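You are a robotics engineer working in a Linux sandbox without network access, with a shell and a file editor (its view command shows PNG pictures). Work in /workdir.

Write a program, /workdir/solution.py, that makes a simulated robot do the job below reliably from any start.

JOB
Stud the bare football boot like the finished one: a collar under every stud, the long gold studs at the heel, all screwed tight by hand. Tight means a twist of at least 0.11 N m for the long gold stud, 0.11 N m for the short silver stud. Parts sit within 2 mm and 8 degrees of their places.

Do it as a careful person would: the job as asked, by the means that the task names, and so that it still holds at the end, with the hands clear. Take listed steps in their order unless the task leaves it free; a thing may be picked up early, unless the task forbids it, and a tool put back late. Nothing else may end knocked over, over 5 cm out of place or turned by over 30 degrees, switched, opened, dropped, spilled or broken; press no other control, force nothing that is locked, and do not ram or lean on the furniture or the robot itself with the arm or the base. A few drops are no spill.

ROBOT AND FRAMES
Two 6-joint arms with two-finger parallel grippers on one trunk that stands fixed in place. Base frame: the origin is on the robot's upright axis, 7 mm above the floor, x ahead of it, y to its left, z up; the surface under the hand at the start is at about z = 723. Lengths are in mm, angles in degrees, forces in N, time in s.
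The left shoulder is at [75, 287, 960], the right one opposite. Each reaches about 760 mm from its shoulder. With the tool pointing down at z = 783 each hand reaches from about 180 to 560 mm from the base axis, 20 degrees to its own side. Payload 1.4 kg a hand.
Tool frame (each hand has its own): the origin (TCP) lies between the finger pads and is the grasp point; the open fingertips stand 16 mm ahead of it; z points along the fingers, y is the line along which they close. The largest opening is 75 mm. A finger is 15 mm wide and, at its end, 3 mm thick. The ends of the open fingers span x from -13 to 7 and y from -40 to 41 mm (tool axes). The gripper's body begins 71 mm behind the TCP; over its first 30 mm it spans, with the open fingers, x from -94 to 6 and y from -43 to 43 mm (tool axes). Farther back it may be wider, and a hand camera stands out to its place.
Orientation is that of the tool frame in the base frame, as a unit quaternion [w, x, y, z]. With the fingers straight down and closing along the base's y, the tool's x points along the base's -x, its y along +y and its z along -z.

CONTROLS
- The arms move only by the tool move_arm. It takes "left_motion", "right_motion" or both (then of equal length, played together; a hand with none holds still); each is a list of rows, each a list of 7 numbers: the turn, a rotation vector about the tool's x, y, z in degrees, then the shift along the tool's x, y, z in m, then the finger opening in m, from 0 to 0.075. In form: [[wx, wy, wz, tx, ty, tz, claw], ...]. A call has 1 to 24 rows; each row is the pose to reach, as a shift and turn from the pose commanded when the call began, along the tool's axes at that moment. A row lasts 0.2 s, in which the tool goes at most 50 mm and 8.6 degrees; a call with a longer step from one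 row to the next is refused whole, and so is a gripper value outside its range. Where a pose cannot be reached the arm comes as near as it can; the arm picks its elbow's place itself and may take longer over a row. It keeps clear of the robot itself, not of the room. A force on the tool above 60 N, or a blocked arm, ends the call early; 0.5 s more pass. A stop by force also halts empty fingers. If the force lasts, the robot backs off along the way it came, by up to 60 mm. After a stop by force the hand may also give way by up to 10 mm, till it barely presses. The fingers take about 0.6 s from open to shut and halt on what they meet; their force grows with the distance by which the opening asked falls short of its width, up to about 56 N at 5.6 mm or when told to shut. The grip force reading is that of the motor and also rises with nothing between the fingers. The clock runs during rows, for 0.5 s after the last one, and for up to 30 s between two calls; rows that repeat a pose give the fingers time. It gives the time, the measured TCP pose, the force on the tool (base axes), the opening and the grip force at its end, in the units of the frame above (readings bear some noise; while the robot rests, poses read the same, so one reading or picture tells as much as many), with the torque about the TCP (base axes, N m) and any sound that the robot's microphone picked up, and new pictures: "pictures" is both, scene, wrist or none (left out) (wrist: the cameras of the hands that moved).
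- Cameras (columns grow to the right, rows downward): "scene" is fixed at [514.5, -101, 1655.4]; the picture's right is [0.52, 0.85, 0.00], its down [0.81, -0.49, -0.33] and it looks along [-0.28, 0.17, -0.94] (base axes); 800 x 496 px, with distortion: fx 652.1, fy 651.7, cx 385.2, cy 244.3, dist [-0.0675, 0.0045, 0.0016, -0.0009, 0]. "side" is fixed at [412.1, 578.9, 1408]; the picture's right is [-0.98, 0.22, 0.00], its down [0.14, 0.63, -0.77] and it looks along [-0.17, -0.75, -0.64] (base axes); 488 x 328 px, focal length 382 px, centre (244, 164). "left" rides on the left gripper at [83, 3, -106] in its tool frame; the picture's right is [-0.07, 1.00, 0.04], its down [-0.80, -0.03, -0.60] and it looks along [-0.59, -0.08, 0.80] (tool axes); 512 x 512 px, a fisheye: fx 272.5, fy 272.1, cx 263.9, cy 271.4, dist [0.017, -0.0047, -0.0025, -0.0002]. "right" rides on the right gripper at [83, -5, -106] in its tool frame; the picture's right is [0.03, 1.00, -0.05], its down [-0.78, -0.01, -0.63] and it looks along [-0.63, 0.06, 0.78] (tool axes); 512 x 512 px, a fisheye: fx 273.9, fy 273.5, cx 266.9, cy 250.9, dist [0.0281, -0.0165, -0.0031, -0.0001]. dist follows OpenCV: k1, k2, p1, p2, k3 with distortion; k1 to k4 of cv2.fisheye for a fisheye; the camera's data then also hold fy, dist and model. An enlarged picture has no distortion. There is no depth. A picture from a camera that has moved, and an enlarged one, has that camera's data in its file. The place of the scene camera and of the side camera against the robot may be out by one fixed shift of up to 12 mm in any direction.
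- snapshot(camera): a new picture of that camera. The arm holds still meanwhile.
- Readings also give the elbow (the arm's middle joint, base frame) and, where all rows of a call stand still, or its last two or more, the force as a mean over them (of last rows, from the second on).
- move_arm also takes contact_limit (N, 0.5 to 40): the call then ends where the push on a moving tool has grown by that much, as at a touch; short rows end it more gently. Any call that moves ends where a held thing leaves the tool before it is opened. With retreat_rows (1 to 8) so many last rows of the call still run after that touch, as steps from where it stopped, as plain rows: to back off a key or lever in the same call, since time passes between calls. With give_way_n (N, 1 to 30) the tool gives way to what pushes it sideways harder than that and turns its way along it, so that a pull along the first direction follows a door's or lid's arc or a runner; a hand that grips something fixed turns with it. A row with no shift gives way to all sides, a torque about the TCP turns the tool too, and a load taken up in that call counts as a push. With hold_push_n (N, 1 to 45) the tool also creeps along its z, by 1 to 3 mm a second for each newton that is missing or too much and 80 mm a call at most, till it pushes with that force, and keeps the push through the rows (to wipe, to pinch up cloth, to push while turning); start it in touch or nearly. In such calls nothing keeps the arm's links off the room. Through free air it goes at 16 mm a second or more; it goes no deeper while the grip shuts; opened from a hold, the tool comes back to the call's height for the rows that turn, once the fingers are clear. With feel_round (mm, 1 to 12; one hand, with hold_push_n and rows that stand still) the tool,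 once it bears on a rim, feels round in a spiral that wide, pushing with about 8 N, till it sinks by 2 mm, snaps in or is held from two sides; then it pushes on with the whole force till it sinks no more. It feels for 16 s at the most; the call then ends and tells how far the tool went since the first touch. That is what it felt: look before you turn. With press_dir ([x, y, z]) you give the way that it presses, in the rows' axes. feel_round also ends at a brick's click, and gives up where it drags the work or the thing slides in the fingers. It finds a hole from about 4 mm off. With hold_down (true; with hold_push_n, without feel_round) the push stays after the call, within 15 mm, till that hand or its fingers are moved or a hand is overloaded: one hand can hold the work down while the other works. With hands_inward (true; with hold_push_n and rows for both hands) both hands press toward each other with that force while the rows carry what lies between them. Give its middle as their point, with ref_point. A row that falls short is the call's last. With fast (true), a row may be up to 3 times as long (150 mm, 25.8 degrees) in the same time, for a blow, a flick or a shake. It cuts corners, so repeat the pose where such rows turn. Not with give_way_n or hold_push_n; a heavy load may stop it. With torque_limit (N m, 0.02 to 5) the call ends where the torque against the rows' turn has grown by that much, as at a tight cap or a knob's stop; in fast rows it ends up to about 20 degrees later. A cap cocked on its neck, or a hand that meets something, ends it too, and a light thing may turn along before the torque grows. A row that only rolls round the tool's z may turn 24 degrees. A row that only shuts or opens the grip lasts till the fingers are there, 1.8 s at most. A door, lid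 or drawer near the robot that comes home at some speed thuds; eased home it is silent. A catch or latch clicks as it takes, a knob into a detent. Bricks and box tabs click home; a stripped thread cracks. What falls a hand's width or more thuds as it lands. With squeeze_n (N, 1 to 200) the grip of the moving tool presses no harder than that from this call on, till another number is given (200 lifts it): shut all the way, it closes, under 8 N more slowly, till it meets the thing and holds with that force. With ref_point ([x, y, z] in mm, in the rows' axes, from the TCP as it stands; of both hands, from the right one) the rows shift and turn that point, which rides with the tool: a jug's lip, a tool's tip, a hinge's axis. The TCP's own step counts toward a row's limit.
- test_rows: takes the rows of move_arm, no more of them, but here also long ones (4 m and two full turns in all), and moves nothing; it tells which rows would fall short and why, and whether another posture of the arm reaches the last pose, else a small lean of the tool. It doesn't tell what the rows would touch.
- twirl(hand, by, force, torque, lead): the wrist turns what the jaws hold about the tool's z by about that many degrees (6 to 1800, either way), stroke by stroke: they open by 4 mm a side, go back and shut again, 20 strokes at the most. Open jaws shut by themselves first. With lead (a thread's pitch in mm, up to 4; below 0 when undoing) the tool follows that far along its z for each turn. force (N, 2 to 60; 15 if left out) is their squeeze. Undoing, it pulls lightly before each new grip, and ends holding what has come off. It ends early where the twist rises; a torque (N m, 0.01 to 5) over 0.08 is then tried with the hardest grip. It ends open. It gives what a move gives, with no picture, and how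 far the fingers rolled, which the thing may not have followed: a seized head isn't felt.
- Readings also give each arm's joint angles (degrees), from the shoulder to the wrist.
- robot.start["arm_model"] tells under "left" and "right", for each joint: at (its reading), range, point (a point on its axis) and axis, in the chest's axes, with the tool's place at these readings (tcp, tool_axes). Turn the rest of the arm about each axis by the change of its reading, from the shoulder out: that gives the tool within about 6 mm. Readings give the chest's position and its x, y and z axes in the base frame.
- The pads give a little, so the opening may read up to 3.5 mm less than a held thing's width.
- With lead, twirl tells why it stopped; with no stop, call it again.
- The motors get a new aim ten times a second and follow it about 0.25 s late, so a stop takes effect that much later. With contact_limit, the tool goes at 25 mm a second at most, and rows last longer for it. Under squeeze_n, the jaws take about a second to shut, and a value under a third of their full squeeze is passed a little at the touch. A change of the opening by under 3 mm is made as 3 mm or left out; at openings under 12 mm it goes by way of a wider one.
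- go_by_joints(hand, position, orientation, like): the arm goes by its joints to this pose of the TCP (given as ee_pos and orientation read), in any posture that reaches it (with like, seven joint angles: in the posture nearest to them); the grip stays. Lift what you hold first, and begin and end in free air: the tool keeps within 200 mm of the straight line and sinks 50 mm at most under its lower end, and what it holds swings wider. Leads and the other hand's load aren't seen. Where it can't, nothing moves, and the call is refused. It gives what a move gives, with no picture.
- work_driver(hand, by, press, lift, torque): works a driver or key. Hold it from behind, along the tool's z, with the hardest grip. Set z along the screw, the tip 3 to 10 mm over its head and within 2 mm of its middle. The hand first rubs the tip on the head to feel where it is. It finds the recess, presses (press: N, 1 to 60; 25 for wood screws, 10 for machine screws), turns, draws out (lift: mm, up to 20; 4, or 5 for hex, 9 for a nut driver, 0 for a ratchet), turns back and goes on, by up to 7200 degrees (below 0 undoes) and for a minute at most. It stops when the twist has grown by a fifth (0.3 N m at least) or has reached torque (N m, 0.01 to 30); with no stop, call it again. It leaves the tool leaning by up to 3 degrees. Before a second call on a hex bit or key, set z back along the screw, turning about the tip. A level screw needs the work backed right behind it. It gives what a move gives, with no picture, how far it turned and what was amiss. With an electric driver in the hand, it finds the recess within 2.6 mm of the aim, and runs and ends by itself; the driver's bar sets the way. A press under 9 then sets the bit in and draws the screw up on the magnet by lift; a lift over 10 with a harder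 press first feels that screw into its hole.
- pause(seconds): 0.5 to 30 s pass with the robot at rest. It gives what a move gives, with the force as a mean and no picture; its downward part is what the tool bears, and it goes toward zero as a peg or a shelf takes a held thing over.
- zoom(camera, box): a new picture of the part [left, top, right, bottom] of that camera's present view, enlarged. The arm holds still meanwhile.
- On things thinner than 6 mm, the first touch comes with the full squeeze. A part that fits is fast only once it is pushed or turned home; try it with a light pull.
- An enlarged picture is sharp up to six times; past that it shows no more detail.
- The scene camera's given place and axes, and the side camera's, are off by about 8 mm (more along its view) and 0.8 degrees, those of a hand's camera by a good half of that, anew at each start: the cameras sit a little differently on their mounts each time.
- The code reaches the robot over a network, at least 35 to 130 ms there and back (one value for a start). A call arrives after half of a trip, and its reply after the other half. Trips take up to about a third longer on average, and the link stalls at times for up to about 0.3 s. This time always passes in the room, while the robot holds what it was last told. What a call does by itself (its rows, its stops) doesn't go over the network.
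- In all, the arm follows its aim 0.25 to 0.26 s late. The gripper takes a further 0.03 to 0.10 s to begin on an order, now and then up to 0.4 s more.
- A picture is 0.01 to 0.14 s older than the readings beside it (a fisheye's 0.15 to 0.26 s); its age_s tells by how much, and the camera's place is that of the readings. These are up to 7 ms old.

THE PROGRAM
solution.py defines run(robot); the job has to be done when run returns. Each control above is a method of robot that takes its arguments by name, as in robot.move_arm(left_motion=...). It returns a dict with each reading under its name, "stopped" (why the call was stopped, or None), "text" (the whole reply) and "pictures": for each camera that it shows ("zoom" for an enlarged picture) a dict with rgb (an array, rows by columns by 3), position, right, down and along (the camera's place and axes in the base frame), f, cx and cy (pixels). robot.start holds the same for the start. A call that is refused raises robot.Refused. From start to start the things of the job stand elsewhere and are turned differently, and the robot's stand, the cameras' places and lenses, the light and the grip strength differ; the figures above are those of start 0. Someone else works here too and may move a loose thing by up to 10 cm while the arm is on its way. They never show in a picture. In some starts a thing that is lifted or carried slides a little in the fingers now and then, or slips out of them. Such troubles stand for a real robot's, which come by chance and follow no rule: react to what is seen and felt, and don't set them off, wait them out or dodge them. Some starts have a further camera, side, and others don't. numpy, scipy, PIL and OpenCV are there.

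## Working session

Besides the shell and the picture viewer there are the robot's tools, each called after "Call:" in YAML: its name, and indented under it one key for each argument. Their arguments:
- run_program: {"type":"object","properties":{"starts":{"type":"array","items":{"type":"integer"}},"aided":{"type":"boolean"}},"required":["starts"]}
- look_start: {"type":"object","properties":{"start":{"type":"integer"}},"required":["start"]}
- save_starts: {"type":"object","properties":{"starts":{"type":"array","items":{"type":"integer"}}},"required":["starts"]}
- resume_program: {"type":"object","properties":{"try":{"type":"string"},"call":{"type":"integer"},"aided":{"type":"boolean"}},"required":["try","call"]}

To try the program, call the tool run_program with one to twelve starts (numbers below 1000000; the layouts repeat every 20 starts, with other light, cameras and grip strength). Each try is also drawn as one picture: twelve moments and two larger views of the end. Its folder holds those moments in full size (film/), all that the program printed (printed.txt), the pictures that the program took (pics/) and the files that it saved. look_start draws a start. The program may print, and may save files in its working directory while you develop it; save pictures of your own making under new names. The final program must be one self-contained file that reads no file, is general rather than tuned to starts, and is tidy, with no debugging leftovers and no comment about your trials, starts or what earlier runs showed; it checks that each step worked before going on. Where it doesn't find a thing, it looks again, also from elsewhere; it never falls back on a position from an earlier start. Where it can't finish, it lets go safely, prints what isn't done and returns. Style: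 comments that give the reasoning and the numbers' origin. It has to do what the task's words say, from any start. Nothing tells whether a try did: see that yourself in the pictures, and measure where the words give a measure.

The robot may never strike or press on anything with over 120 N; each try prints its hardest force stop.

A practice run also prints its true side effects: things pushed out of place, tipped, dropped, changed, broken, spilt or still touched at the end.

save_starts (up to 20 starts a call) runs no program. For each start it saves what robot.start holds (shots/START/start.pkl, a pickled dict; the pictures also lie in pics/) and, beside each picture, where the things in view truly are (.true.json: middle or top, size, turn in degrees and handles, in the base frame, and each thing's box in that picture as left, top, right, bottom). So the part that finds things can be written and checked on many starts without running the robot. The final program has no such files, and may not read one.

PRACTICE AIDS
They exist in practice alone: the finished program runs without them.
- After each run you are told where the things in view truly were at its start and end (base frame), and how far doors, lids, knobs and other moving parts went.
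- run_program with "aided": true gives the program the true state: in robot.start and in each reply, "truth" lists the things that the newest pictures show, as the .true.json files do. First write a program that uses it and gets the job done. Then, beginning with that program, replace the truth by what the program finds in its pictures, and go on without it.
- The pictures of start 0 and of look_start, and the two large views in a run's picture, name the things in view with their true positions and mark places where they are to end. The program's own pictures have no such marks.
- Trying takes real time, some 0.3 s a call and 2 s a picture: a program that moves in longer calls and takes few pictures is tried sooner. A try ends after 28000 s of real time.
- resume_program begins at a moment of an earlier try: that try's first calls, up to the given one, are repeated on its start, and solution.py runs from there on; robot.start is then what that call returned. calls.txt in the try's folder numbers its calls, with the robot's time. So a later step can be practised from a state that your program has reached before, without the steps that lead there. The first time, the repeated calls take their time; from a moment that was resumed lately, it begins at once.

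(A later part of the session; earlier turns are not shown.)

```bash
cd /workdir && wc -l dev/src/* && cat dev/src/50_arm*
```

```text
   112 dev/src/10_maths.py
   128 dev/src/20_shapes.py
   214 dev/src/30_pictures.py
    63 dev/src/40_chain.py
   190 dev/src/45_calibration.py
   232 dev/src/50_arm.py
   185 dev/src/60_space.py
    75 dev/src/65_parts.py
   297 dev/src/70_bench.py
    78 dev/src/75_search.py
   202 dev/src/80_plans.py
   147 dev/src/85_handling.py
   247 dev/src/90_fitting.py
    85 dev/src/95_job.py
  2255 total
# ---------------------------------------------------------------------------------------------
# Moving a soft arm exactly
# ---------------------------------------------------------------------------------------------


class Setback(Exception):
    """A step did not work out; the job looks again and tries anew."""


class Arm:
    """Drives one arm joint by joint, through the poses that move_arm takes.

    A joint sticks till its aim is some way ahead, so every aim leads by that joint's friction.
    When it breaks free it jumps by about half a degree, which is millimetres at the fingers;
    smaller steps are made by kicks that last one row. Both figures are tuned as the arm works.
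    """

    PLAY = np.array([0.15, 0.03, 0.02, 0.015, 0.04, 0.02])  # how far a motor can be from its link, either way
    GEAR_LOSS = np.array([0, 0.09, 0.11, 0.45, 0.45, 0.45])  # degrees more of friction for a N m of load
    STIFFNESS = np.radians([80, 80, 80, 10, 10, 10])  # N m a degree
    KICK_GAIN = np.array([0.45, 0.55, 0.55, 0.4, 0.35, 0.5])  # degrees moved for a degree more of kick
    MARGIN = 4  # degrees kept from the ends of a joint's range, for the lead and the kicks

    def __init__(self, robot, hand, calibration):
        self.robot, self.hand, self.calibration = robot, hand, calibration
        self.chain = calibration.chains[hand]
        # One row for each way that a joint can go.
        self.friction = np.array([[0.42, 0.58, 0.52, 0.65, 0.8, 0.8], [0.42, 0.42, 0.2, 0.55, 0.8, 0.8]])
        self.kick = np.array([[0.8, 0.95, 0.7, 0.6, 1.1, 0.95], [0.8, 0.65, 0.45, 0.55, 1.1, 0.95]])
        self.sides = np.ones(6)  # the way that each joint went last
        self.idle_twists = [0.1] * 5  # torques read while a stud turns freely; at first, the wrist's friction
        self.balked = []  # postures in which the robot would not go on
        self.angles = self.anchor = self.chain.zero
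        self.read(robot.start)
        self.aim, self.opening = self.measured, min(self.width, 75)

    def read(self, reply):
        """Joint angles come rounded to 0.1 degrees; the tool's pose sharpens them."""
        w, *vector = reply[self.hand + "_orientation"]
        self.measured = pose(Rotation.from_quat([*vector, w]).as_matrix(), reply[self.hand + "_ee_pos"])
        motors = np.array(reply[self.hand + "_joint angles"])[JOINTS]
        tool, slopes = self.chain.slopes(motors)
        weighted = slopes.T / np.square([0.12, 0.12, 0.12, 0.07, 0.07, 0.07])
        motors += np.linalg.solve(weighted @ slopes + np.eye(6) / 0.03 ** 2,
                                  weighted @ step_between(tool, self.measured))
        angles = np.clip(self.angles, motors - self.PLAY, motors + self.PLAY)
        anchor = np.clip(self.anchor, angles - 0.7, angles + 0.7)  # going to and fro on the spot is no travel
        self.calibration.moved(self.hand, anchor - self.anchor)
        self.angles, self.anchor, self.width, self.reply = angles, anchor, reply[self.hand + "_grip_width"], reply

    @property
    def grip(self):
        return self.calibration.grip(self.hand, self.angles)

    @property
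    def gap(self):
        """The opening in the board's millimetres."""
        return self.width / self.calibration.scale

    @property
    def outward(self):
        """The level direction away from the shoulder."""
        return unit(np.cross(self.slopes()[3:, 1], Z))

    def fingers(self, detail=0):
        return [Thing(shapes[detail], self.grip @ shift(side * self.gap / 2 * Y)) for side, shapes in FINGERS.items()]

    def solve(self, grips, spare=0):
        """Joint angles for grip frames, with so many degrees to spare; NaN where there are none."""
        angles = self.calibration.solve(self.hand, grips)
        # Near a straight elbow or a folded wrist, small steps of the tool take large ones of the joints.
        low = self.chain.low + self.MARGIN + [0, 0, 24, 0, 12, 0] + spare
        high = self.chain.high - self.MARGIN - [0, 0, 20, 0, 12, 0] - spare
        return np.where(((angles > low) & (angles < high)).all(-1, keepdims=True), angles, np.nan)

    def slopes(self, point=(0, 0, 0), angles=None):
        """The step, in the board's axes, of a point of the grip frame for a degree of each joint."""
        angles = self.angles if angles is None else angles
        slopes = self.chain.slopes(angles + self.calibration.bend(self.hand, angles), PAD_CORNER + point)[1]
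        back = axes_of(self.calibration.on_board(pose()))
        return np.concatenate([back @ slopes[..., :3, :] / self.calibration.scale, back @ slopes[..., 3:, :]], -2)

    def resting(self, angles):
        """An aim that moves nothing: midway between the two that would."""
        return angles + (self.friction[1] - self.friction[0]) / 2

    def leading(self, angles, kicking=False):
        """An aim that draws each joint on to its angle, the way that it is going, or that just kicks it free."""
        table, stickiness = (self.kick, 1.4) if kicking else (self.friction, 1)
        drag = stickiness * self.GEAR_LOSS * np.abs(self.chain.load(angles))
        return angles + self.sides * (self.PLAY + np.where(self.sides > 0, table[1], table[0]) + drag)

    def pressing(self, force, angles):
        """How far the aims must lie beyond the joints for the grip to bear down with a force."""
        return -force * np.degrees(self.slopes(angles=angles)[..., 2, :]) / 1000 / self.STIFFNESS

    def take_pose(self, tool):
        """Goes to a pose of the base frame. Rows count from the last aim, and this makes it known."""
        x, y, z, w = Rotation.from_matrix(axes_of(tool)).as_quat().tolist()
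        reply = self.robot.go_by_joints(hand=self.hand, position=place_of(tool).tolist(), orientation=[w, x, y, z])
        self.read(reply)
        self.aim = self.measured if reply["stopped"] else tool

    def play(self, steps, **options):
        """One call of move_arm, with steps that count from the last aim."""
        rows = np.c_[turn_of(axes_of(steps)), place_of(steps) / 1000, np.full(len(steps), self.opening / 1000)]
        reply = self.robot.move_arm(**{self.hand + "_motion": rows.tolist()}, **options)
        self.read(reply)
        if reply["stopped"] or "out of reach" in reply["text"]:
            #P P('BALK', self.angles, [l for l in reply['text'].split('\n') if not l.startswith(('time','left_','right_','chest'))])
            self.aim = self.measured
            if not reply["stopped"]:
                self.balked.append(self.angles)
                self.take_pose(self.measured)
            raise Setback(f"the {self.hand} arm did not get to its aim: {reply['stopped'] or 'out of reach'}")
        self.aim = self.aim @ steps[-1]

    def send(self, aims):
        """Plays joint aims, one a row. A step beyond a row's 50 mm or 8.6 degrees is divided."""
        tools = [self.aim]
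        for tool in self.chain.forward(np.clip(aims, self.chain.low + 0.5, self.chain.high - 0.5)):
            step = step_between(tools[-1], tool)
            parts = int(max(norm(step[:3]) / 48, norm(step[3:]) / 8.3)) + 1
            tools.extend(nudge(tools[-1], np.outer(np.arange(1, parts + 1) / parts, step)))
        for first in range(1, len(tools), 24):
            self.play(inverse(self.aim) @ np.array(tools[first:first + 24]))

    def relax(self):
        self.send([self.resting(self.angles)])

    def set_fingers(self, gap, squeeze=200):
        self.opening = float(np.clip(gap * self.calibration.scale, 0, 75))
        for _ in range(3):
            self.play(pose()[None], squeeze_n=squeeze)
            if abs(self.width - self.opening) < 1.5 or self.reply[self.hand + "_grip_force"] > min(0.7 * squeeze, 30):
                break

    def follow(self, path, pace=1.0, press=None):
        """Goes through a list of joint angles, easing in and out; at pace 1, with 150 mm a second.
        A move in touch with something names the force, if only 0, with which to press down."""
        corners = np.vstack([self.angles, path])
        fine = np.vstack([corners[:1], *(np.linspace(a, b, 9)[1:] for a, b in zip(corners, corners[1:]))])
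        tools = self.chain.forward(fine)
        steps = step_between(tools[:-1], tools[1:])
        rows = np.max([norm(steps[:, :3]) / 30, norm(steps[:, 3:]) / 6, np.abs(np.diff(fine, axis=0)).max(1) / 8], 0)
        clock = np.r_[0, np.cumsum(rows / pace + 1e-9)]
        calls = np.linspace(0, clock[-1], int(clock[-1] / 17) + 2)  # with the easing, 17 rows fill a call
        for begin, end in zip(calls, calls[1:]):
            speeds = np.convolve(np.ones(int(end - begin) + 1), np.ones(3))
            times = begin + (end - begin) * np.r_[0, np.cumsum(speeds)] / speeds.sum()
            angles = np.column_stack([np.interp(times, clock, joint) for joint in fine.T])
            aims = []
            for row in range(1, len(angles)):
                trend = angles[min(row + 1, len(angles) - 1)] - angles[max(row - 2, 0)]
                self.sides = np.where(np.abs(trend) > 0.04, np.sign(trend), self.sides)
                aims.append(np.where(np.abs(trend) > 0.04, self.leading(angles[row]), self.resting(angles[row])))
            aims = np.array(aims + [aims[-1], self.resting(angles[-1])])
            self.send(aims + self.pressing(press or 0, np.vstack([angles[1:], angles[-1], angles[-1]])))
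            if press is None:
                short = np.clip((angles[-1] - self.angles) * self.sides, -0.5, 0.5) * (np.abs(trend) > 0.3)
                self.friction[np.int32(self.sides > 0), range(6)] += 0.2 * short
                self.friction = np.clip(self.friction, -0.2, 1.6)

    def jog(self, step):
        """Moves the joints by a small step; those with none stay stuck where they are."""
        if np.abs(step).max() > 1.8:
            self.follow([self.angles + step], 0.3)
            return
        step = step / max(1, np.abs(step).max() / 0.9)
        size, before, self.sides = np.abs(step), self.angles, np.where(step, np.sign(step), self.sides)
        rest = self.resting(before + step / 2)
        kick = self.leading(before, kicking=True) + step / self.KICK_GAIN
        self.send([np.where(size > 0, kick, rest), rest])
        short = np.clip(size - (self.angles - before) * self.sides, -0.3, 0.3)
        stuck = short > 0.75 * size
        self.kick[np.int32(self.sides > 0), range(6)] += (0.4 * short / self.KICK_GAIN + 0.06 * stuck) * (size > 0)
        self.kick = np.clip(self.kick, -0.2, 2.2)

    def best_step(self, error, slopes):
        """The joint step that best removes an error. Each joint that moves adds its own scatter
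        (about 0.07 degrees and a quarter of its step), so as few move as will do."""
        best = (np.inf, None)
        noise = (slopes ** 2).sum(0)
        for moving in itertools.product((1, 0), repeat=6):
            used = slopes * moving
            step = np.linalg.solve(used.T @ used + np.diag(0.003 * noise + 1e-6), used.T @ error)
            scatter = np.square([0.12, 0.08, 0.07, 0.07, 0.08, 0.08]) + np.minimum(step ** 2 / 16, 0.04)
            cost = np.square(used @ step - error).sum() + (noise * scatter) @ moving
            if any(moving) and cost < best[0]:
                best = (cost, step)
        return best[1]

    def miss(self, goal, tolerance, axes, rider):
        """How many tolerances a frame that rides on the grip is from its goal, and the joints' effect on that."""
        weight = np.kron(np.eye(2), axes.T) / np.array(tolerance)[:, None]
        return weight @ step_between(self.grip @ rider, goal), weight @ self.slopes(place_of(rider))

    def settle(self, goal, tolerance, axes=np.eye(3), rider=np.eye(4), tries=14):
        """Jogs till the rider is within the tolerances (along and about the axes) of its goal.
        Gives how many tolerances it is off."""
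        urgency, kick = np.ones(6), self.kick.copy()
        for _ in range(tries):
            error, slopes = self.miss(goal, tolerance, axes, rider)
            if np.abs(error).max() <= 1:
                break
            self.jog(self.best_step(urgency * error, urgency[:, None] * slopes))
            urgency[3:] *= np.where(np.abs(error[3:]) > 1, 1.5, 1)  # a turn that stays wrong takes the coarser joints
        self.kick = np.minimum(self.kick, kick + 0.15)  # a joint may only have stuck because the hand was in touch
        #P P('    settle', _, self.miss(goal, tolerance, axes, rider)[0] * tolerance)
        return np.abs(self.miss(goal, tolerance, axes, rider)[0]).max()

    def path(self, grips):
        """The joint angles for grip frames that were planned before; they may use up half the margin."""
        angles = self.solve(grips, spare=-self.MARGIN / 2)
        if np.isnan(angles).any():
            raise Setback(f"the {self.hand} arm cannot reach that far")
        return angles

    def sink(self, distance, ahead=0):
        """Lowers the grip with the shoulder alone, and swings it ahead with the wrist: joints that
        stay stuck cannot spoil the aim. Where it is held up, the arm presses with 0.3 N for each mm."""
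        slopes = self.slopes()[:3, [1, 3]]
        step = np.linalg.lstsq(slopes, distance * unit(slopes[:, 0]) + ahead * self.outward, rcond=None)[0]
        self.follow([self.angles + step @ np.eye(6)[[1, 3]]], 0.1, press=0)

    def glide(self, goal, pace=0.3, press=None):
        """Takes the grip frame straight to a goal."""
        step = step_between(self.grip, goal)
        parts = int(max(norm(step[:3]) / 10, norm(step[3:]) / 5)) + 1
        self.follow(self.path(nudge(self.grip, np.outer(np.arange(1, parts + 1) / parts, step))), pace, press)
```

```bash
cd /workdir && cat dev/src/80_plans*
```

```text
# ---------------------------------------------------------------------------------------------
# Planning. The sole is too high and too far off for a hand that points straight down, so the
# hand leans, and holds parts with the corner of its pads. Its "hold" is the tilt that it has
# while the part is upright. A stud that lies is taken from its head's side with the fingers
# swung back, which gives a hold of 90 degrees more than the tilt.
# ---------------------------------------------------------------------------------------------

BITE = 3.1  # the pads' corner reaches past the waist, to 0.9 mm short of what the part is set on
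SEAT = COLLAR.top - SINK  # how high over its socket a tight stud's hexagon lies
TURNING_HEIGHT = SEAT + 4.2  # the pads' corner then has half the hexagon, and keeps off the collar
PAD_WIDTH = 13.5
OPEN = 30  # leaves 6 mm beside a collar, and as much between a finger and the next socket's
SETTING_TILTS = {0: (42, 36, 48, 52, 30, 56), 90: (58, 54, 63, 68, 72), 180: ()}  # by stance, the best first
LEANS = {COLLAR: 10, GOLD: 0, SILVER: 0}  # how far a part leans back toward the hand as it is set on
BENDS = (50, 42, 30)  # of the elbow, the best first: it is straight at 14 degrees, and small steps stray near there

Grasp = namedtuple("Grasp", "cost arm part grip gap direct")
Swing = namedtuple("Swing", "bend grips")


def stance(part):
    """0 for a part that is upright, 90 for one that lies and 180 for one that is upside down."""
    return 90 * round(np.degrees(np.arccos(np.clip(part.axis[2], -1, 1))) / 90)


def holds_for(part):
    """The holds that a grasp on a resting part should give, the best first."""
    return [tilt - LEANS[part.shape] for tilt in SETTING_TILTS[stance(part)]]


def hold_of(held):
    return np.degrees(np.arctan2(-held.axis[0], -held.axis[2]))


def as_held(part, grip):
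    """The part in the grip frame, once the pads have centred and squared it."""
    ahead = level_axes(grip)[:, 0]
    axis = np.copysign(1, part.axis @ ahead) * ahead if stance(part) == 90 else part.axis
    axis = unit(axis @ axes_of(grip) * [1, 0, 1])
    held = Thing(part.shape, pose(np.c_[Y, np.cross(axis, Y), axis]))
    return Thing(part.shape, shift(carry(inverse(grip), part.waist) * [1, 0, 1] - held.waist) @ held.frame)


def grips_on(part, yaws, tilts):
    """Grip frames that have a resting part's waist well inside the pads."""
    lying = stance(part) == 90
    # How far the fingertips reach down past the waist: beside a part that lies, nearly to the floor.
    depth = (HEX_FLATS / 2 - 0.5 if lying else BITE) + (2 if lying and part.shape is COLLAR else 0)
    rise, slope = depth if lying else 1, np.tan(np.radians(np.maximum(tilts, 1)))
    back = np.where(tilts < 0, BITE + 0.4, (np.minimum(rise / slope, PAD_WIDTH) - rise * slope) / 2)
    up = PAD_WIDTH * np.sin(np.radians(np.maximum(-tilts, 0))) - depth
    return pose(attitude(yaws, tilts), part.waist - back[:, None] * (about(Z, yaws) @ X) + np.outer(up, Z))


def swing(bench, arm, socket, grip, count):
    """A run of at least so many poses, 10 degrees apart and clockwise, that a grip frame can take round a
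    socket, and the bend that the elbow keeps in it. The frame is given as heading along X, with the socket
    for its origin."""
    centre = bench.sockets[socket]
    grips = pose(about(Z, bench.heading(arm, centre) + np.arange(130, -131, -10)), centre) @ grip
    ignoring = [bench.held, bench.fitted.get((socket, STUDS[socket]))]
    elbows = np.where(bench.space(arm, OPEN, ignoring).access(grips, spare=1), arm.solve(grips)[:, 2], 0)
    for bend in BENDS:
        for run in sorted(np.split(np.arange(len(grips)), np.nonzero(np.diff(elbows > bend))[0] + 1), key=len)[::-1]:
            if elbows[run[0]] > bend and len(run) >= count:
                return Swing(bend, grips[run])
    return Swing(0, grips[:0])


def stretch(bench, socket, grips, count):
    """So many grip frames from the middle of a run, beginning where no other stud blocks the camera's view."""
    studs = [part.waist for (at, shape), part in bench.fitted.items() if at != socket and shape is not COLLAR]
    studs = carry(inverse(grips[:len(grips) - count + 1]), np.reshape(studs, (-1, 3)))
    blocked = ((np.abs(studs[..., 1]) < HEX_CORNERS) & (studs[..., 2] < 0) & (norm(studs) < 140)).any(1)
    first = (100 * blocked + np.abs(np.arange(len(blocked)) - (len(blocked) - 1) / 2)).argmin()
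    return grips[first:first + count]


def ease(bench, arm, socket, shape, hold):
    """The elbow's bend as the arm sets a part on the socket with that hold, and turns a stud by 60
    degrees; 0 if it cannot."""
    grip = pose(attitude(0, hold + LEANS[shape]), set_on(shape).waist - BITE * Z)
    return swing(bench, arm, socket, grip, 4 if shape is COLLAR else 8).bend


def good_holds(bench, arm, socket, parts):
    """The holds on these parts with which the arm sets one as easily as either arm could, once it was put down."""
    shape = parts[0].shape
    usual = max(ease(bench, either, socket, shape, tilt - LEANS[shape]) for either in bench.arms.values()
                for tilt in SETTING_TILTS[0 if shape is COLLAR else 90][:3])
    holds = dict.fromkeys(hold for part in parts for hold in holds_for(part))
    return [hold for hold in holds if ease(bench, arm, socket, shape, hold) >= max(usual, BENDS[-1])]


def best_grasp(bench, arm, part, holds, like=None):
    """The arm's best way to take a part, or None. It is direct if it gives one of the holds."""
    lying, proper = stance(part) == 90, [hold - stance(part) for hold in holds_for(part)] or [42, 52, 30]
    tilts = proper + ([0, 8, 15, 30, 44] if lying else [15, 0])
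    # Hard by the rack, the hand may have to move ahead or aside till the part is only just inside its pads.
    offsets = ([0, -2, 2, -4, 4, -7, 7], [0, -2, 2]) if lying else ([0], [0])
    turns, tilts, ahead, aside = grid(np.arange(0, 360, 10), tilts, *offsets)
    yaws = turns + lying * yaw_of(part.axis)
    sides = about(Z, yaws) @ Y
    grips = shift(ahead[:, None] * np.cross(sides, Z) + aside[:, None] * sides) @ grips_on(part, yaws, tilts)
    across, _, inward = -carry(inverse(grips) @ part.frame, np.outer([4, part.shape.top - 4], Z)).T
    inside = (ahead == 0) | (np.min([across, inward, PAD_WIDTH - across], 0) > 1.8).any(0)
    direct = (np.isin(tilts + stance(part), holds) & (turns * lying == 0) & (ahead == 0) & (aside == 0)
              & (abs(part.axis[2]) * lying < 0.1))
    makeshift = (100 + 25 * lying * np.abs(np.sin(np.radians(turns))) + np.abs(tilts - (10 if lying else 44)) / 3
                 + 2 * np.abs(ahead) + np.abs(aside))
    cost = np.where(direct, np.abs(tilts - proper[0]), np.where(inside, makeshift, np.inf))
    cost += np.abs((yaws + 180 - bench.heading(arm, part.waist)) % 360 - 180) / 20
    for miss in bench.misses:
        cost += 40 * (norm(step_between(miss, grips)) < 15)
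    if like is not None:
        cost -= 8 * (norm(step_between(like, grips)[:, 3:]) < 6)
    # The fingers open by 7 mm a side more than the part is wide, or by less where it is cramped.
    gaps = np.array([21, 25, 29, 33, 41])
    spare = gaps[:, None] / 2 - np.abs(sides @ (part.corners - part.waist).T - aside[:, None]).max(1)
    costs = cost + np.interp(spare, [1.8, 3.2, 7, 10], [30, 12, 0, 0], np.inf, np.inf)
    best = Grasp(np.inf, *[None] * 5)
    for low, high in itertools.pairwise((-np.inf, 10, 50, 108, 120, 135, 150, 170, np.inf)):
        for gap, cost in zip(gaps, costs):
            tried = np.nonzero((cost >= low) & (cost < min(high, best.cost)))[0]
            for k, room in zip(tried, bench.space(arm, gap, [part]).access(grips[tried]) if len(tried) else []):
                total = cost[k] + 6 * max(2.8 - room, 0)
                if room and total < best.cost:
                    best = Grasp(total, arm, part, grips[k], gap, direct[k])
    return best if best.arm else None


def choose_grasp(bench, arms, parts, socket, like=None):
    """The best way to take one of the parts, or None. Changing arms is only worth it for a direct grasp."""
    found = []
    for rank, arm in enumerate(arms):
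        holds = good_holds(bench, arm, socket, parts)
        grasps = [best_grasp(bench, arm, part, holds, like) for part in parts]
        found += [(grasp.cost + 50 * rank, grasp) for grasp in grasps if grasp]
        if any(cost < 50 for cost, _ in found):
            break
    return min(found, key=lambda pair: pair[0])[1] if found else None


def grasp_neighbour(bench, parts):
    """A way to take the nearest other part out of the way, or None."""
    distance = {other: min(norm(other.waist - part.waist) for part in parts) for other in bench.loose if other not in parts}
    grasps = (best_grasp(bench, arm, other, []) for other in sorted(distance, key=distance.get) if distance[other] < 70
              for arm in (bench.working, bench.other(bench.working)))
    return next(filter(None, grasps), None)


def clear_spots(bench):
    """Places on the board and the table, 25 mm from any edge and 40 mm from any other part."""
    xs, ys = grid(np.arange(-175, -20, 28.0), np.arange(-380, 221, 40.0))
    spots = np.c_[xs, ys, np.full(len(xs), -1.0)]
    beyond = np.abs(spots[:, :2]) - BOARD[3:5] - BOARD[6]
    spots[:, 2] = np.where(beyond.max(1) > 0, TABLE_Z, 0)
    others = np.array([*PEGS, *(part.waist for part in bench.loose)])
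    return spots[(np.abs(beyond.max(1)) > 20) & (distances(spots, RACK[None])[:, 0] > 20)
                 & (norm(spots[:, None] - others).min(1) > 40)]


def resting_place(bench, socket):
    """The grip frame at which to put the held part down, if possible so that a direct grasp can follow."""
    arm, held = bench.working, bench.held
    # A stud would topple if it were stood on its thread. The last 20 degrees a part may drop by itself.
    wanted = (hold_of(held) - np.array([0, 90, -90] if held.shape is COLLAR else [90, -90]) + 180) % 360 - 180
    tilts = np.clip(wanted, -38, 44)  # beyond these, the gripper's body or its camera meets the floor
    tilt = tilts[np.maximum(np.abs(tilts - wanted), 20).argmin()]
    part = Thing(held.shape, pose(attitude(0, tilt)) @ held.frame)
    height = 0.5 - min(part.corners[:, 2].min(), PAD_WIDTH * np.sin(np.radians(min(tilt, 0))))
    spots = clear_spots(bench)
    index, yaws = grid(np.arange(len(spots)), np.arange(0, 360, 20))
    moves = pose(about(Z, yaws), spots[index] + height * Z)
    moves = moves[bench.space(arm, arm.gap + 14, [held]).access(moves @ pose(attitude(0, tilt))) > 2.4]
    if not len(moves):
        raise Setback(f"there is no place to put the {held.shape.name} down")
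    merit = np.zeros(len(moves))
    for taker in (arm, bench.other(arm)):
        holds = good_holds(bench, taker, socket, [part])
        for rank, hold in enumerate(holds):
            grip = grips_on(part, np.array([yaw_of(part.axis) * stance(part) / 90]), np.array([hold - stance(part)]))
            space = bench.space(taker, OPEN + 8, [held])  # with room for the part to land a little off
            merit = np.maximum(merit, (space.access(moves @ grip, spare=6) > 2.4) * (1000 - 100 * rank))
            if merit.any():
                break
        if merit.any():
            break
    #P P('  resting', hold_of(held), tilt, len(moves), (merit > 0).sum(), taker.hand, holds)
    merit -= norm(place_of(moves) - place_of(arm.grip)) + 200 * (moves[:, 0, 3] < -160)  # not by the table's edge
    return moves[merit.argmax()] @ pose(attitude(0, tilt))


def best_stroke(bench, arm, socket):
    """The grip frames of the widest stroke round a stud, with the socket for their origin; None if there
    is none. Its flats come round every 60 degrees, and the closing pads make up for 10 that are missing."""
    runs = [swing(bench, arm, socket, pose(attitude(0, hold), TURNING_HEIGHT * Z), 6) for hold in (42, 48, 36, 54, 60)]
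    grips = max(runs, key=lambda run: (run.bend, min(len(run.grips) // 6, 3))).grips
    counts = [count for count in (6, 7, 12, 13, 18, 19) if count <= len(grips)]
    return shift(-bench.sockets[socket]) @ stretch(bench, socket, grips, counts[-1]) if counts else None
```

```bash
cd /workdir && cat dev/src/90_fitting*
```

```text
# ---------------------------------------------------------------------------------------------
# Fitting collars and studs
# ---------------------------------------------------------------------------------------------

LEAD = 0.8  # mm a turn, as on any M5 thread
TIGHT = 0.16  # N m: the 0.11 that is asked for, and twice the scatter of the reading
BRISK = 1.35  # the pace at which a stroke takes nearly the 8.6 degrees that a row allows


def see_fitted(bench, socket, shape, height):
    """Looks at the part that should be on a socket at about that height; None if it is not there or not upright."""
    picture = bench.look(bench.sockets[socket] + (height + 4) * Z)
    at = bench.sockets[socket] + height * Z
    ahead = unit((at - place_of(picture.frame)) * [1, 1, 0])
    spins = [0] if shape is COLLAR else range(0, 60, 6)
    _, guess, moved = picture.best_match([Thing(shape, pose(about(Z, spin), at)) for spin in spins], 5)
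    part = picture.fit(picture.slid(guess, moved, ahead), [0.1, 0.5, 1, 4, 2, 10], np.c_[ahead, np.cross(Z, ahead), Z])
    #P A = np.c_[ahead, np.cross(Z, ahead), Z]; free = picture.fit(part, [2, .5, 1, 1, 1, 3], A)
    #P P('    fitted', shape.name[:6], picture.evidence(part), (place_of(part.frame) - bench.sockets[socket]) @ A, np.degrees(part.axis @ A)[:2], 'free', (place_of(free.frame) - bench.sockets[socket]) @ A)
    off = norm((place_of(part.frame) - at)[:2])
    return part if picture.evidence(part) > SEEN / 2 and off < 2 and part.axis[2] > np.cos(np.radians(8)) else None


def height_of(part):
    return part.frame[2, 3] - SOCKETS[0, 2]


def bring(bench, socket, count):
    """Takes the held part near its socket. Gives a grip frame in which its lower end is on the bush, and
    from which the hand can go on clockwise through so many poses."""
    held, grip = bench.held, pose(attitude(0, hold_of(bench.held) + LEANS[bench.held.shape]))
    grip = shift(BUSH.top * Z - carry(grip @ held.frame, held.shape.bottom * Z)) @ grip
    grips = swing(bench, bench.working, socket, grip, count).grips
    #P P(' bring', socket, held.shape.name, 'hold', hold_of(held), 'run', len(grips), 'corner', place_of(grip))
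    if len(grips) < count:
        raise Setback(f"the {held.shape.name} cannot be brought to its socket the way it is held")
    grip = stretch(bench, socket, grips, count)[0]
    bench.approach(grip, [held])
    return grip


def lower_onto(bench, socket, grip, offset, leeway):
    """Lines the held part up over the bush, by eye, and lets it down. It is to land at an offset from
    the bush's middle, give or take the leeway ahead and sideways."""
    arm, shape, (ahead, side, _) = bench.working, bench.held.shape, level_axes(grip).T
    up, hover = -unit(arm.slopes(angles=arm.path(grip))[:3, 1]), 5 if shape is COLLAR else 7
    axes = np.c_[unit(np.cross(side, up)), unit(np.cross(up, np.cross(side, up))), up]
    for look in range(12):
        picture = see_held(bench)
        top, end = bench.sockets[socket] + BUSH.top * Z + offset, bench.held.frame @ shift(shape.bottom * Z)
        goal = pose(attitude(yaw_of(ahead), hold_of(bench.held) + LEANS[shape]) @ axes_of(end), top + hover * up)
        off = (place_of(arm.grip @ end) - top) @ axes
        #P P('   off', off)
        if off[2] < hover - 3.5:  # it might catch on the bush or in the collar
            arm.sink(off[2] - hover - 2)
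        elif norm(step_between(arm.grip @ end, goal)[:5] / [11, 11, 11, 5, 5]) > 1:  # a shorter glide would overshoot
            arm.glide(shift(up) @ goal @ inverse(end), 0.25)
        elif norm(off[:2] / leeway) > 1 + look / 5:
            arm.settle(goal, [*leeway, 1.5, 2.5, 2, 5], axes, end, tries=7)
        else:
            break
    else:
        raise Setback(f"a {shape.name} could not be lined up with its socket")
    if shape is not COLLAR:
        collar = picture.fit(bench.fitted[socket, COLLAR], [2, 1, 1, 1, 1, 1], level_axes(grip))
        if picture.evidence(collar) < -SEEN / 2 or not has_its_colour(picture, collar, if_hidden=True):
            bench.loose.append(bench.fitted.pop((socket, COLLAR)))
            raise Setback("a collar is gone from its socket")
    arm.sink(off[2] + (7 if shape is COLLAR else 4))
    #P P('   down', (place_of(arm.grip @ end) - top + offset) @ level_axes(grip))
    check_grip(bench)


def slides_on(bench, socket):
    """Pushes a collar that leans on the bush's near edge ahead. That edge then lies in its bore and
    guides it; let straight down, it would have to be right to within 0.3 mm."""
    for push in range(3):
        if push:
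            bench.working.sink(7, ahead=1.5)
        collar, top = bench.carried, bench.sockets[socket] + BUSH.top * Z
        #P P('   slid', (place_of(collar.frame) - top) @ level_axes(bench.working.grip), bench.working.grip[2, 3] - SOCKETS[0, 2])
        if norm((place_of(collar.frame) - top)[:2]) > 3.5:
            return False
        if height_of(collar) < BUSH.top - (1.7 if push else 2.5):  # by leaning alone it gets 1 to 2 mm down
            return True
    return bench.working.grip[2, 3] < SOCKETS[0, 2] + 1  # it is caught, but the fingertips bear on the socket


def fit_collar(bench, socket):
    arm, grip = bench.working, bring(bench, socket, 1)
    for aside in (0, 0.7, -0.7):
        lower_onto(bench, socket, grip, aside * grip[:3, 1] - 1.2 * arm.outward, [0.6, 0.25])
        if slides_on(bench, socket):
            break
        arm.sink(-8)
    else:
        raise Setback("a collar does not go over its bush")
    bench.fitted[socket, COLLAR], bench.held = Thing(COLLAR, shift(bench.sockets[socket] - SINK * Z)), None
    arm.relax()
    arm.set_fingers(OPEN)
    seen = see_fitted(bench, socket, COLLAR, 0)
    if not seen or abs(height_of(seen)) > 1.5:
        del bench.fitted[socket, COLLAR]
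        raise Setback("a collar did not stay on its socket")


def comes_off(bench, socket):
    """A light pull on a gripped stud: the soft arm makes a few newtons of an aim that lies 8 mm higher."""
    arm, before = bench.working, bench.working.grip
    arm.sink(-8)
    #P P('   pull', step_between(before, arm.grip), arm.gap)
    if step_between(before, arm.grip)[2] < 4:
        arm.relax()
        return False
    bench.held = as_held(bench.fitted.pop((socket, STUDS[socket])), before)
    return True


def start_thread(bench, socket):
    """Stands the held stud on its bush and turns it, pressing lightly, till the thread has caught."""
    arm, shape, grip = bench.working, bench.held.shape, bring(bench, socket, 7)
    for ahead in (0, 1.2, -1.2, 2.4, -2.4):  # along the line of sight, where the camera is least sure
        lower_onto(bench, socket, grip, ahead * level_axes(grip)[:, 0], [0.35, 0.25])
        tip = carry(bench.carried.frame, shape.bottom * Z)
        if tip[2] > SOCKETS[0, 2] + BUSH.top + 2.2:  # it has landed on the collar
            arm.sink(-5)
            continue
        # From here on the stud may be fast, and whatever goes wrong, the hand must let go before it leaves.
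        bench.fitted[socket, shape], bench.held = bench.carried, None
        #P g = arm.grip
        arm.follow(arm.path(pose(about(Z, -10.0 * np.arange(1, 7)), tip) @ shift(-tip) @ arm.grip), press=3)
        #P P('   turned', carry(arm.grip @ inverse(g), tip) - bench.sockets[socket] - BUSH.top * Z, arm.gap)
        if not comes_off(bench, socket):
            return
    raise Setback(f"the thread of a {shape.name} does not catch")


def fit_part(bench, socket, shape):
    """Puts the held part on its socket. One that is lost on the way may have dropped there, straight
    or askew; it is then taken up again for the next try."""
    try:
        (fit_collar if shape is COLLAR else start_thread)(bench, socket)
    except Setback as trouble:
        #P P('  trouble', trouble)
        arm, part = bench.working, set_on(shape, bench.sockets[socket])
        if (socket, shape) not in bench.fitted and (arm.gap < 4 or not bench.held):
            bench.held = None
            bench.loose.append(part)
            arm.set_fingers(OPEN)
            grasp = best_grasp(bench, arm, part, holds_for(part))
            if grasp:
                bench.approach(grasp.grip, [part], grasp.gap)
                if has_its_colour(bench.look(part.waist), part):
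                    pick_up(bench, grasp)
        elif bench.held and norm(bench.carried.waist - part.waist) < 12:
            arm.sink(-12)  # straight up, or it would drag the boot along
        raise trouble


def tighten(arm, stroke):
    """Turns the gripped stud in steps of 5 degrees till it stands fast and its corners force the jaws
    apart. Gives the greatest twist on it, or None if it ran free. Joint friction shows in the torque,
    so the readings taken while it runs free are the zero."""
    path, closed, twist = arm.path(stroke), arm.gap, 0
    for before, after in zip(path, path[1:]):
        arm.sides = np.sign(after - before)
        for angles in ((before + after) / 2, after):
            arm.send([arm.leading(angles)])
            reading = arm.reply[arm.hand + "_moment"][2]
            twist, closed = max(twist, reading - np.median(arm.idle_twists)), min(closed, arm.gap)
            #P TW.append((reading, float(round(arm.gap, 1))))
            if arm.gap > closed + 0.55 or twist > 2 * TIGHT:
                arm.relax()
                return twist
            arm.idle_twists.append(reading)
    return None


def go_to_stud(bench, socket):
    """Has a hand that can turn the started stud go there. Gives its stroke, with the socket for its origin."""
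    stud = bench.fitted[socket, STUDS[socket]]
    for arm in (bench.working, bench.other(bench.working)):
        bench.take_up(arm)
        arm.set_fingers(OPEN)
        stroke = best_stroke(bench, arm, socket)
        if stroke is not None:
            #P P(' stroke', arm.hand, len(stroke), np.degrees(np.arcsin(-stroke[0][2, 0])), yaw_of(level_axes(stroke[0])[:, 0]))
            if norm(place_of(arm.grip) - stud.waist) > 12:
                grip = shift(bench.sockets[socket] + 2 * Z) @ stroke[0]
                bench.approach(grip, [stud])
                come_down(bench, grip, stud)
            return stroke
    raise Setback(f"no hand can turn a {stud.shape.name}")


def screw_down(bench, socket):
    """Runs a started stud down stroke by stroke, and tightens it."""
    poses = go_to_stud(bench, socket)
    arm, shape, turns = bench.working, STUDS[socket], len(poses) // 6 / 6
    height = height_of(bench.fitted[socket, shape])
    heights, lift, squeeze = [], 0, 35

    def stroke():
        return shift(bench.sockets[socket] + (max(height + 2 - TURNING_HEIGHT, 0) + lift) * Z) @ poses

    for _ in range(int(12 / turns)):  # twice the turns that the thread has left
        arm.set_fingers(OPEN)
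        back = np.arange(norm(step_between(arm.grip, stroke())).argmin(), -1, -1)
        arm.follow(arm.path(shift(np.outer(np.minimum(back, 2), Z)) @ stroke()[back]), BRISK)
        stud = see_fitted(bench, socket, shape, height)
        if stud:
            bench.fitted[socket, shape], height = stud, height_of(stud)
        heights.append(height)
        stalled = not stud or (len(heights) > 1 / turns and heights[-1 - round(1 / turns)] - height < LEAD / 3)
        running = height - SEAT > LEAD * turns + 0.15 and not stalled
        arm.settle(stroke()[0], [1.3, 1.1, 1.2, 3, 3, 4] if running else [1, 0.8, 1, 2, 2, 3], level_axes(poses[0]))
        arm.set_fingers(0, 12 if running else squeeze)
        #P P('   closed', arm.gap, 'height', height, running, arm.reply['time'])
        if arm.gap < 4:
            del bench.fitted[socket, shape]
            raise Setback(f"a {shape.name} is not on its socket")
        if arm.gap > HEX_CORNERS + 0.5 and lift < 2:  # the fingertips have caught the collar
            lift += 0.5
        elif stalled and comes_off(bench, socket):
            raise Setback(f"the thread of a {shape.name} has not caught")
        elif running:
            arm.follow(arm.path(stroke()[1:]), BRISK, press=1)
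            #P P('   ran', step_between(stroke()[-1], arm.grip)[:3], arm.gap, arm.reply[arm.hand + '_moment'][2])
            height -= LEAD * turns
        elif (twist := tighten(arm, stroke())) is not None:
            #P P('   tighten', twist, np.array(TW[-6:]).T.tolist(), len(TW), np.median(arm.idle_twists)); TW.clear()
            if twist >= TIGHT:
                return twist
            squeeze = 55
    raise Setback(f"a {shape.name} does not get tight")


def check_seat(bench, socket):
    """Lets go of a tight stud and makes sure that it is down on its collar."""
    shape = STUDS[socket]
    bench.working.set_fingers(OPEN)
    stud = see_fitted(bench, socket, shape, SEAT)
    if not stud or abs(height_of(stud) - SEAT) > 1:
        raise Setback(f"a {shape.name} stands fast, but not on its collar")
    bench.fitted[socket, shape] = stud
```

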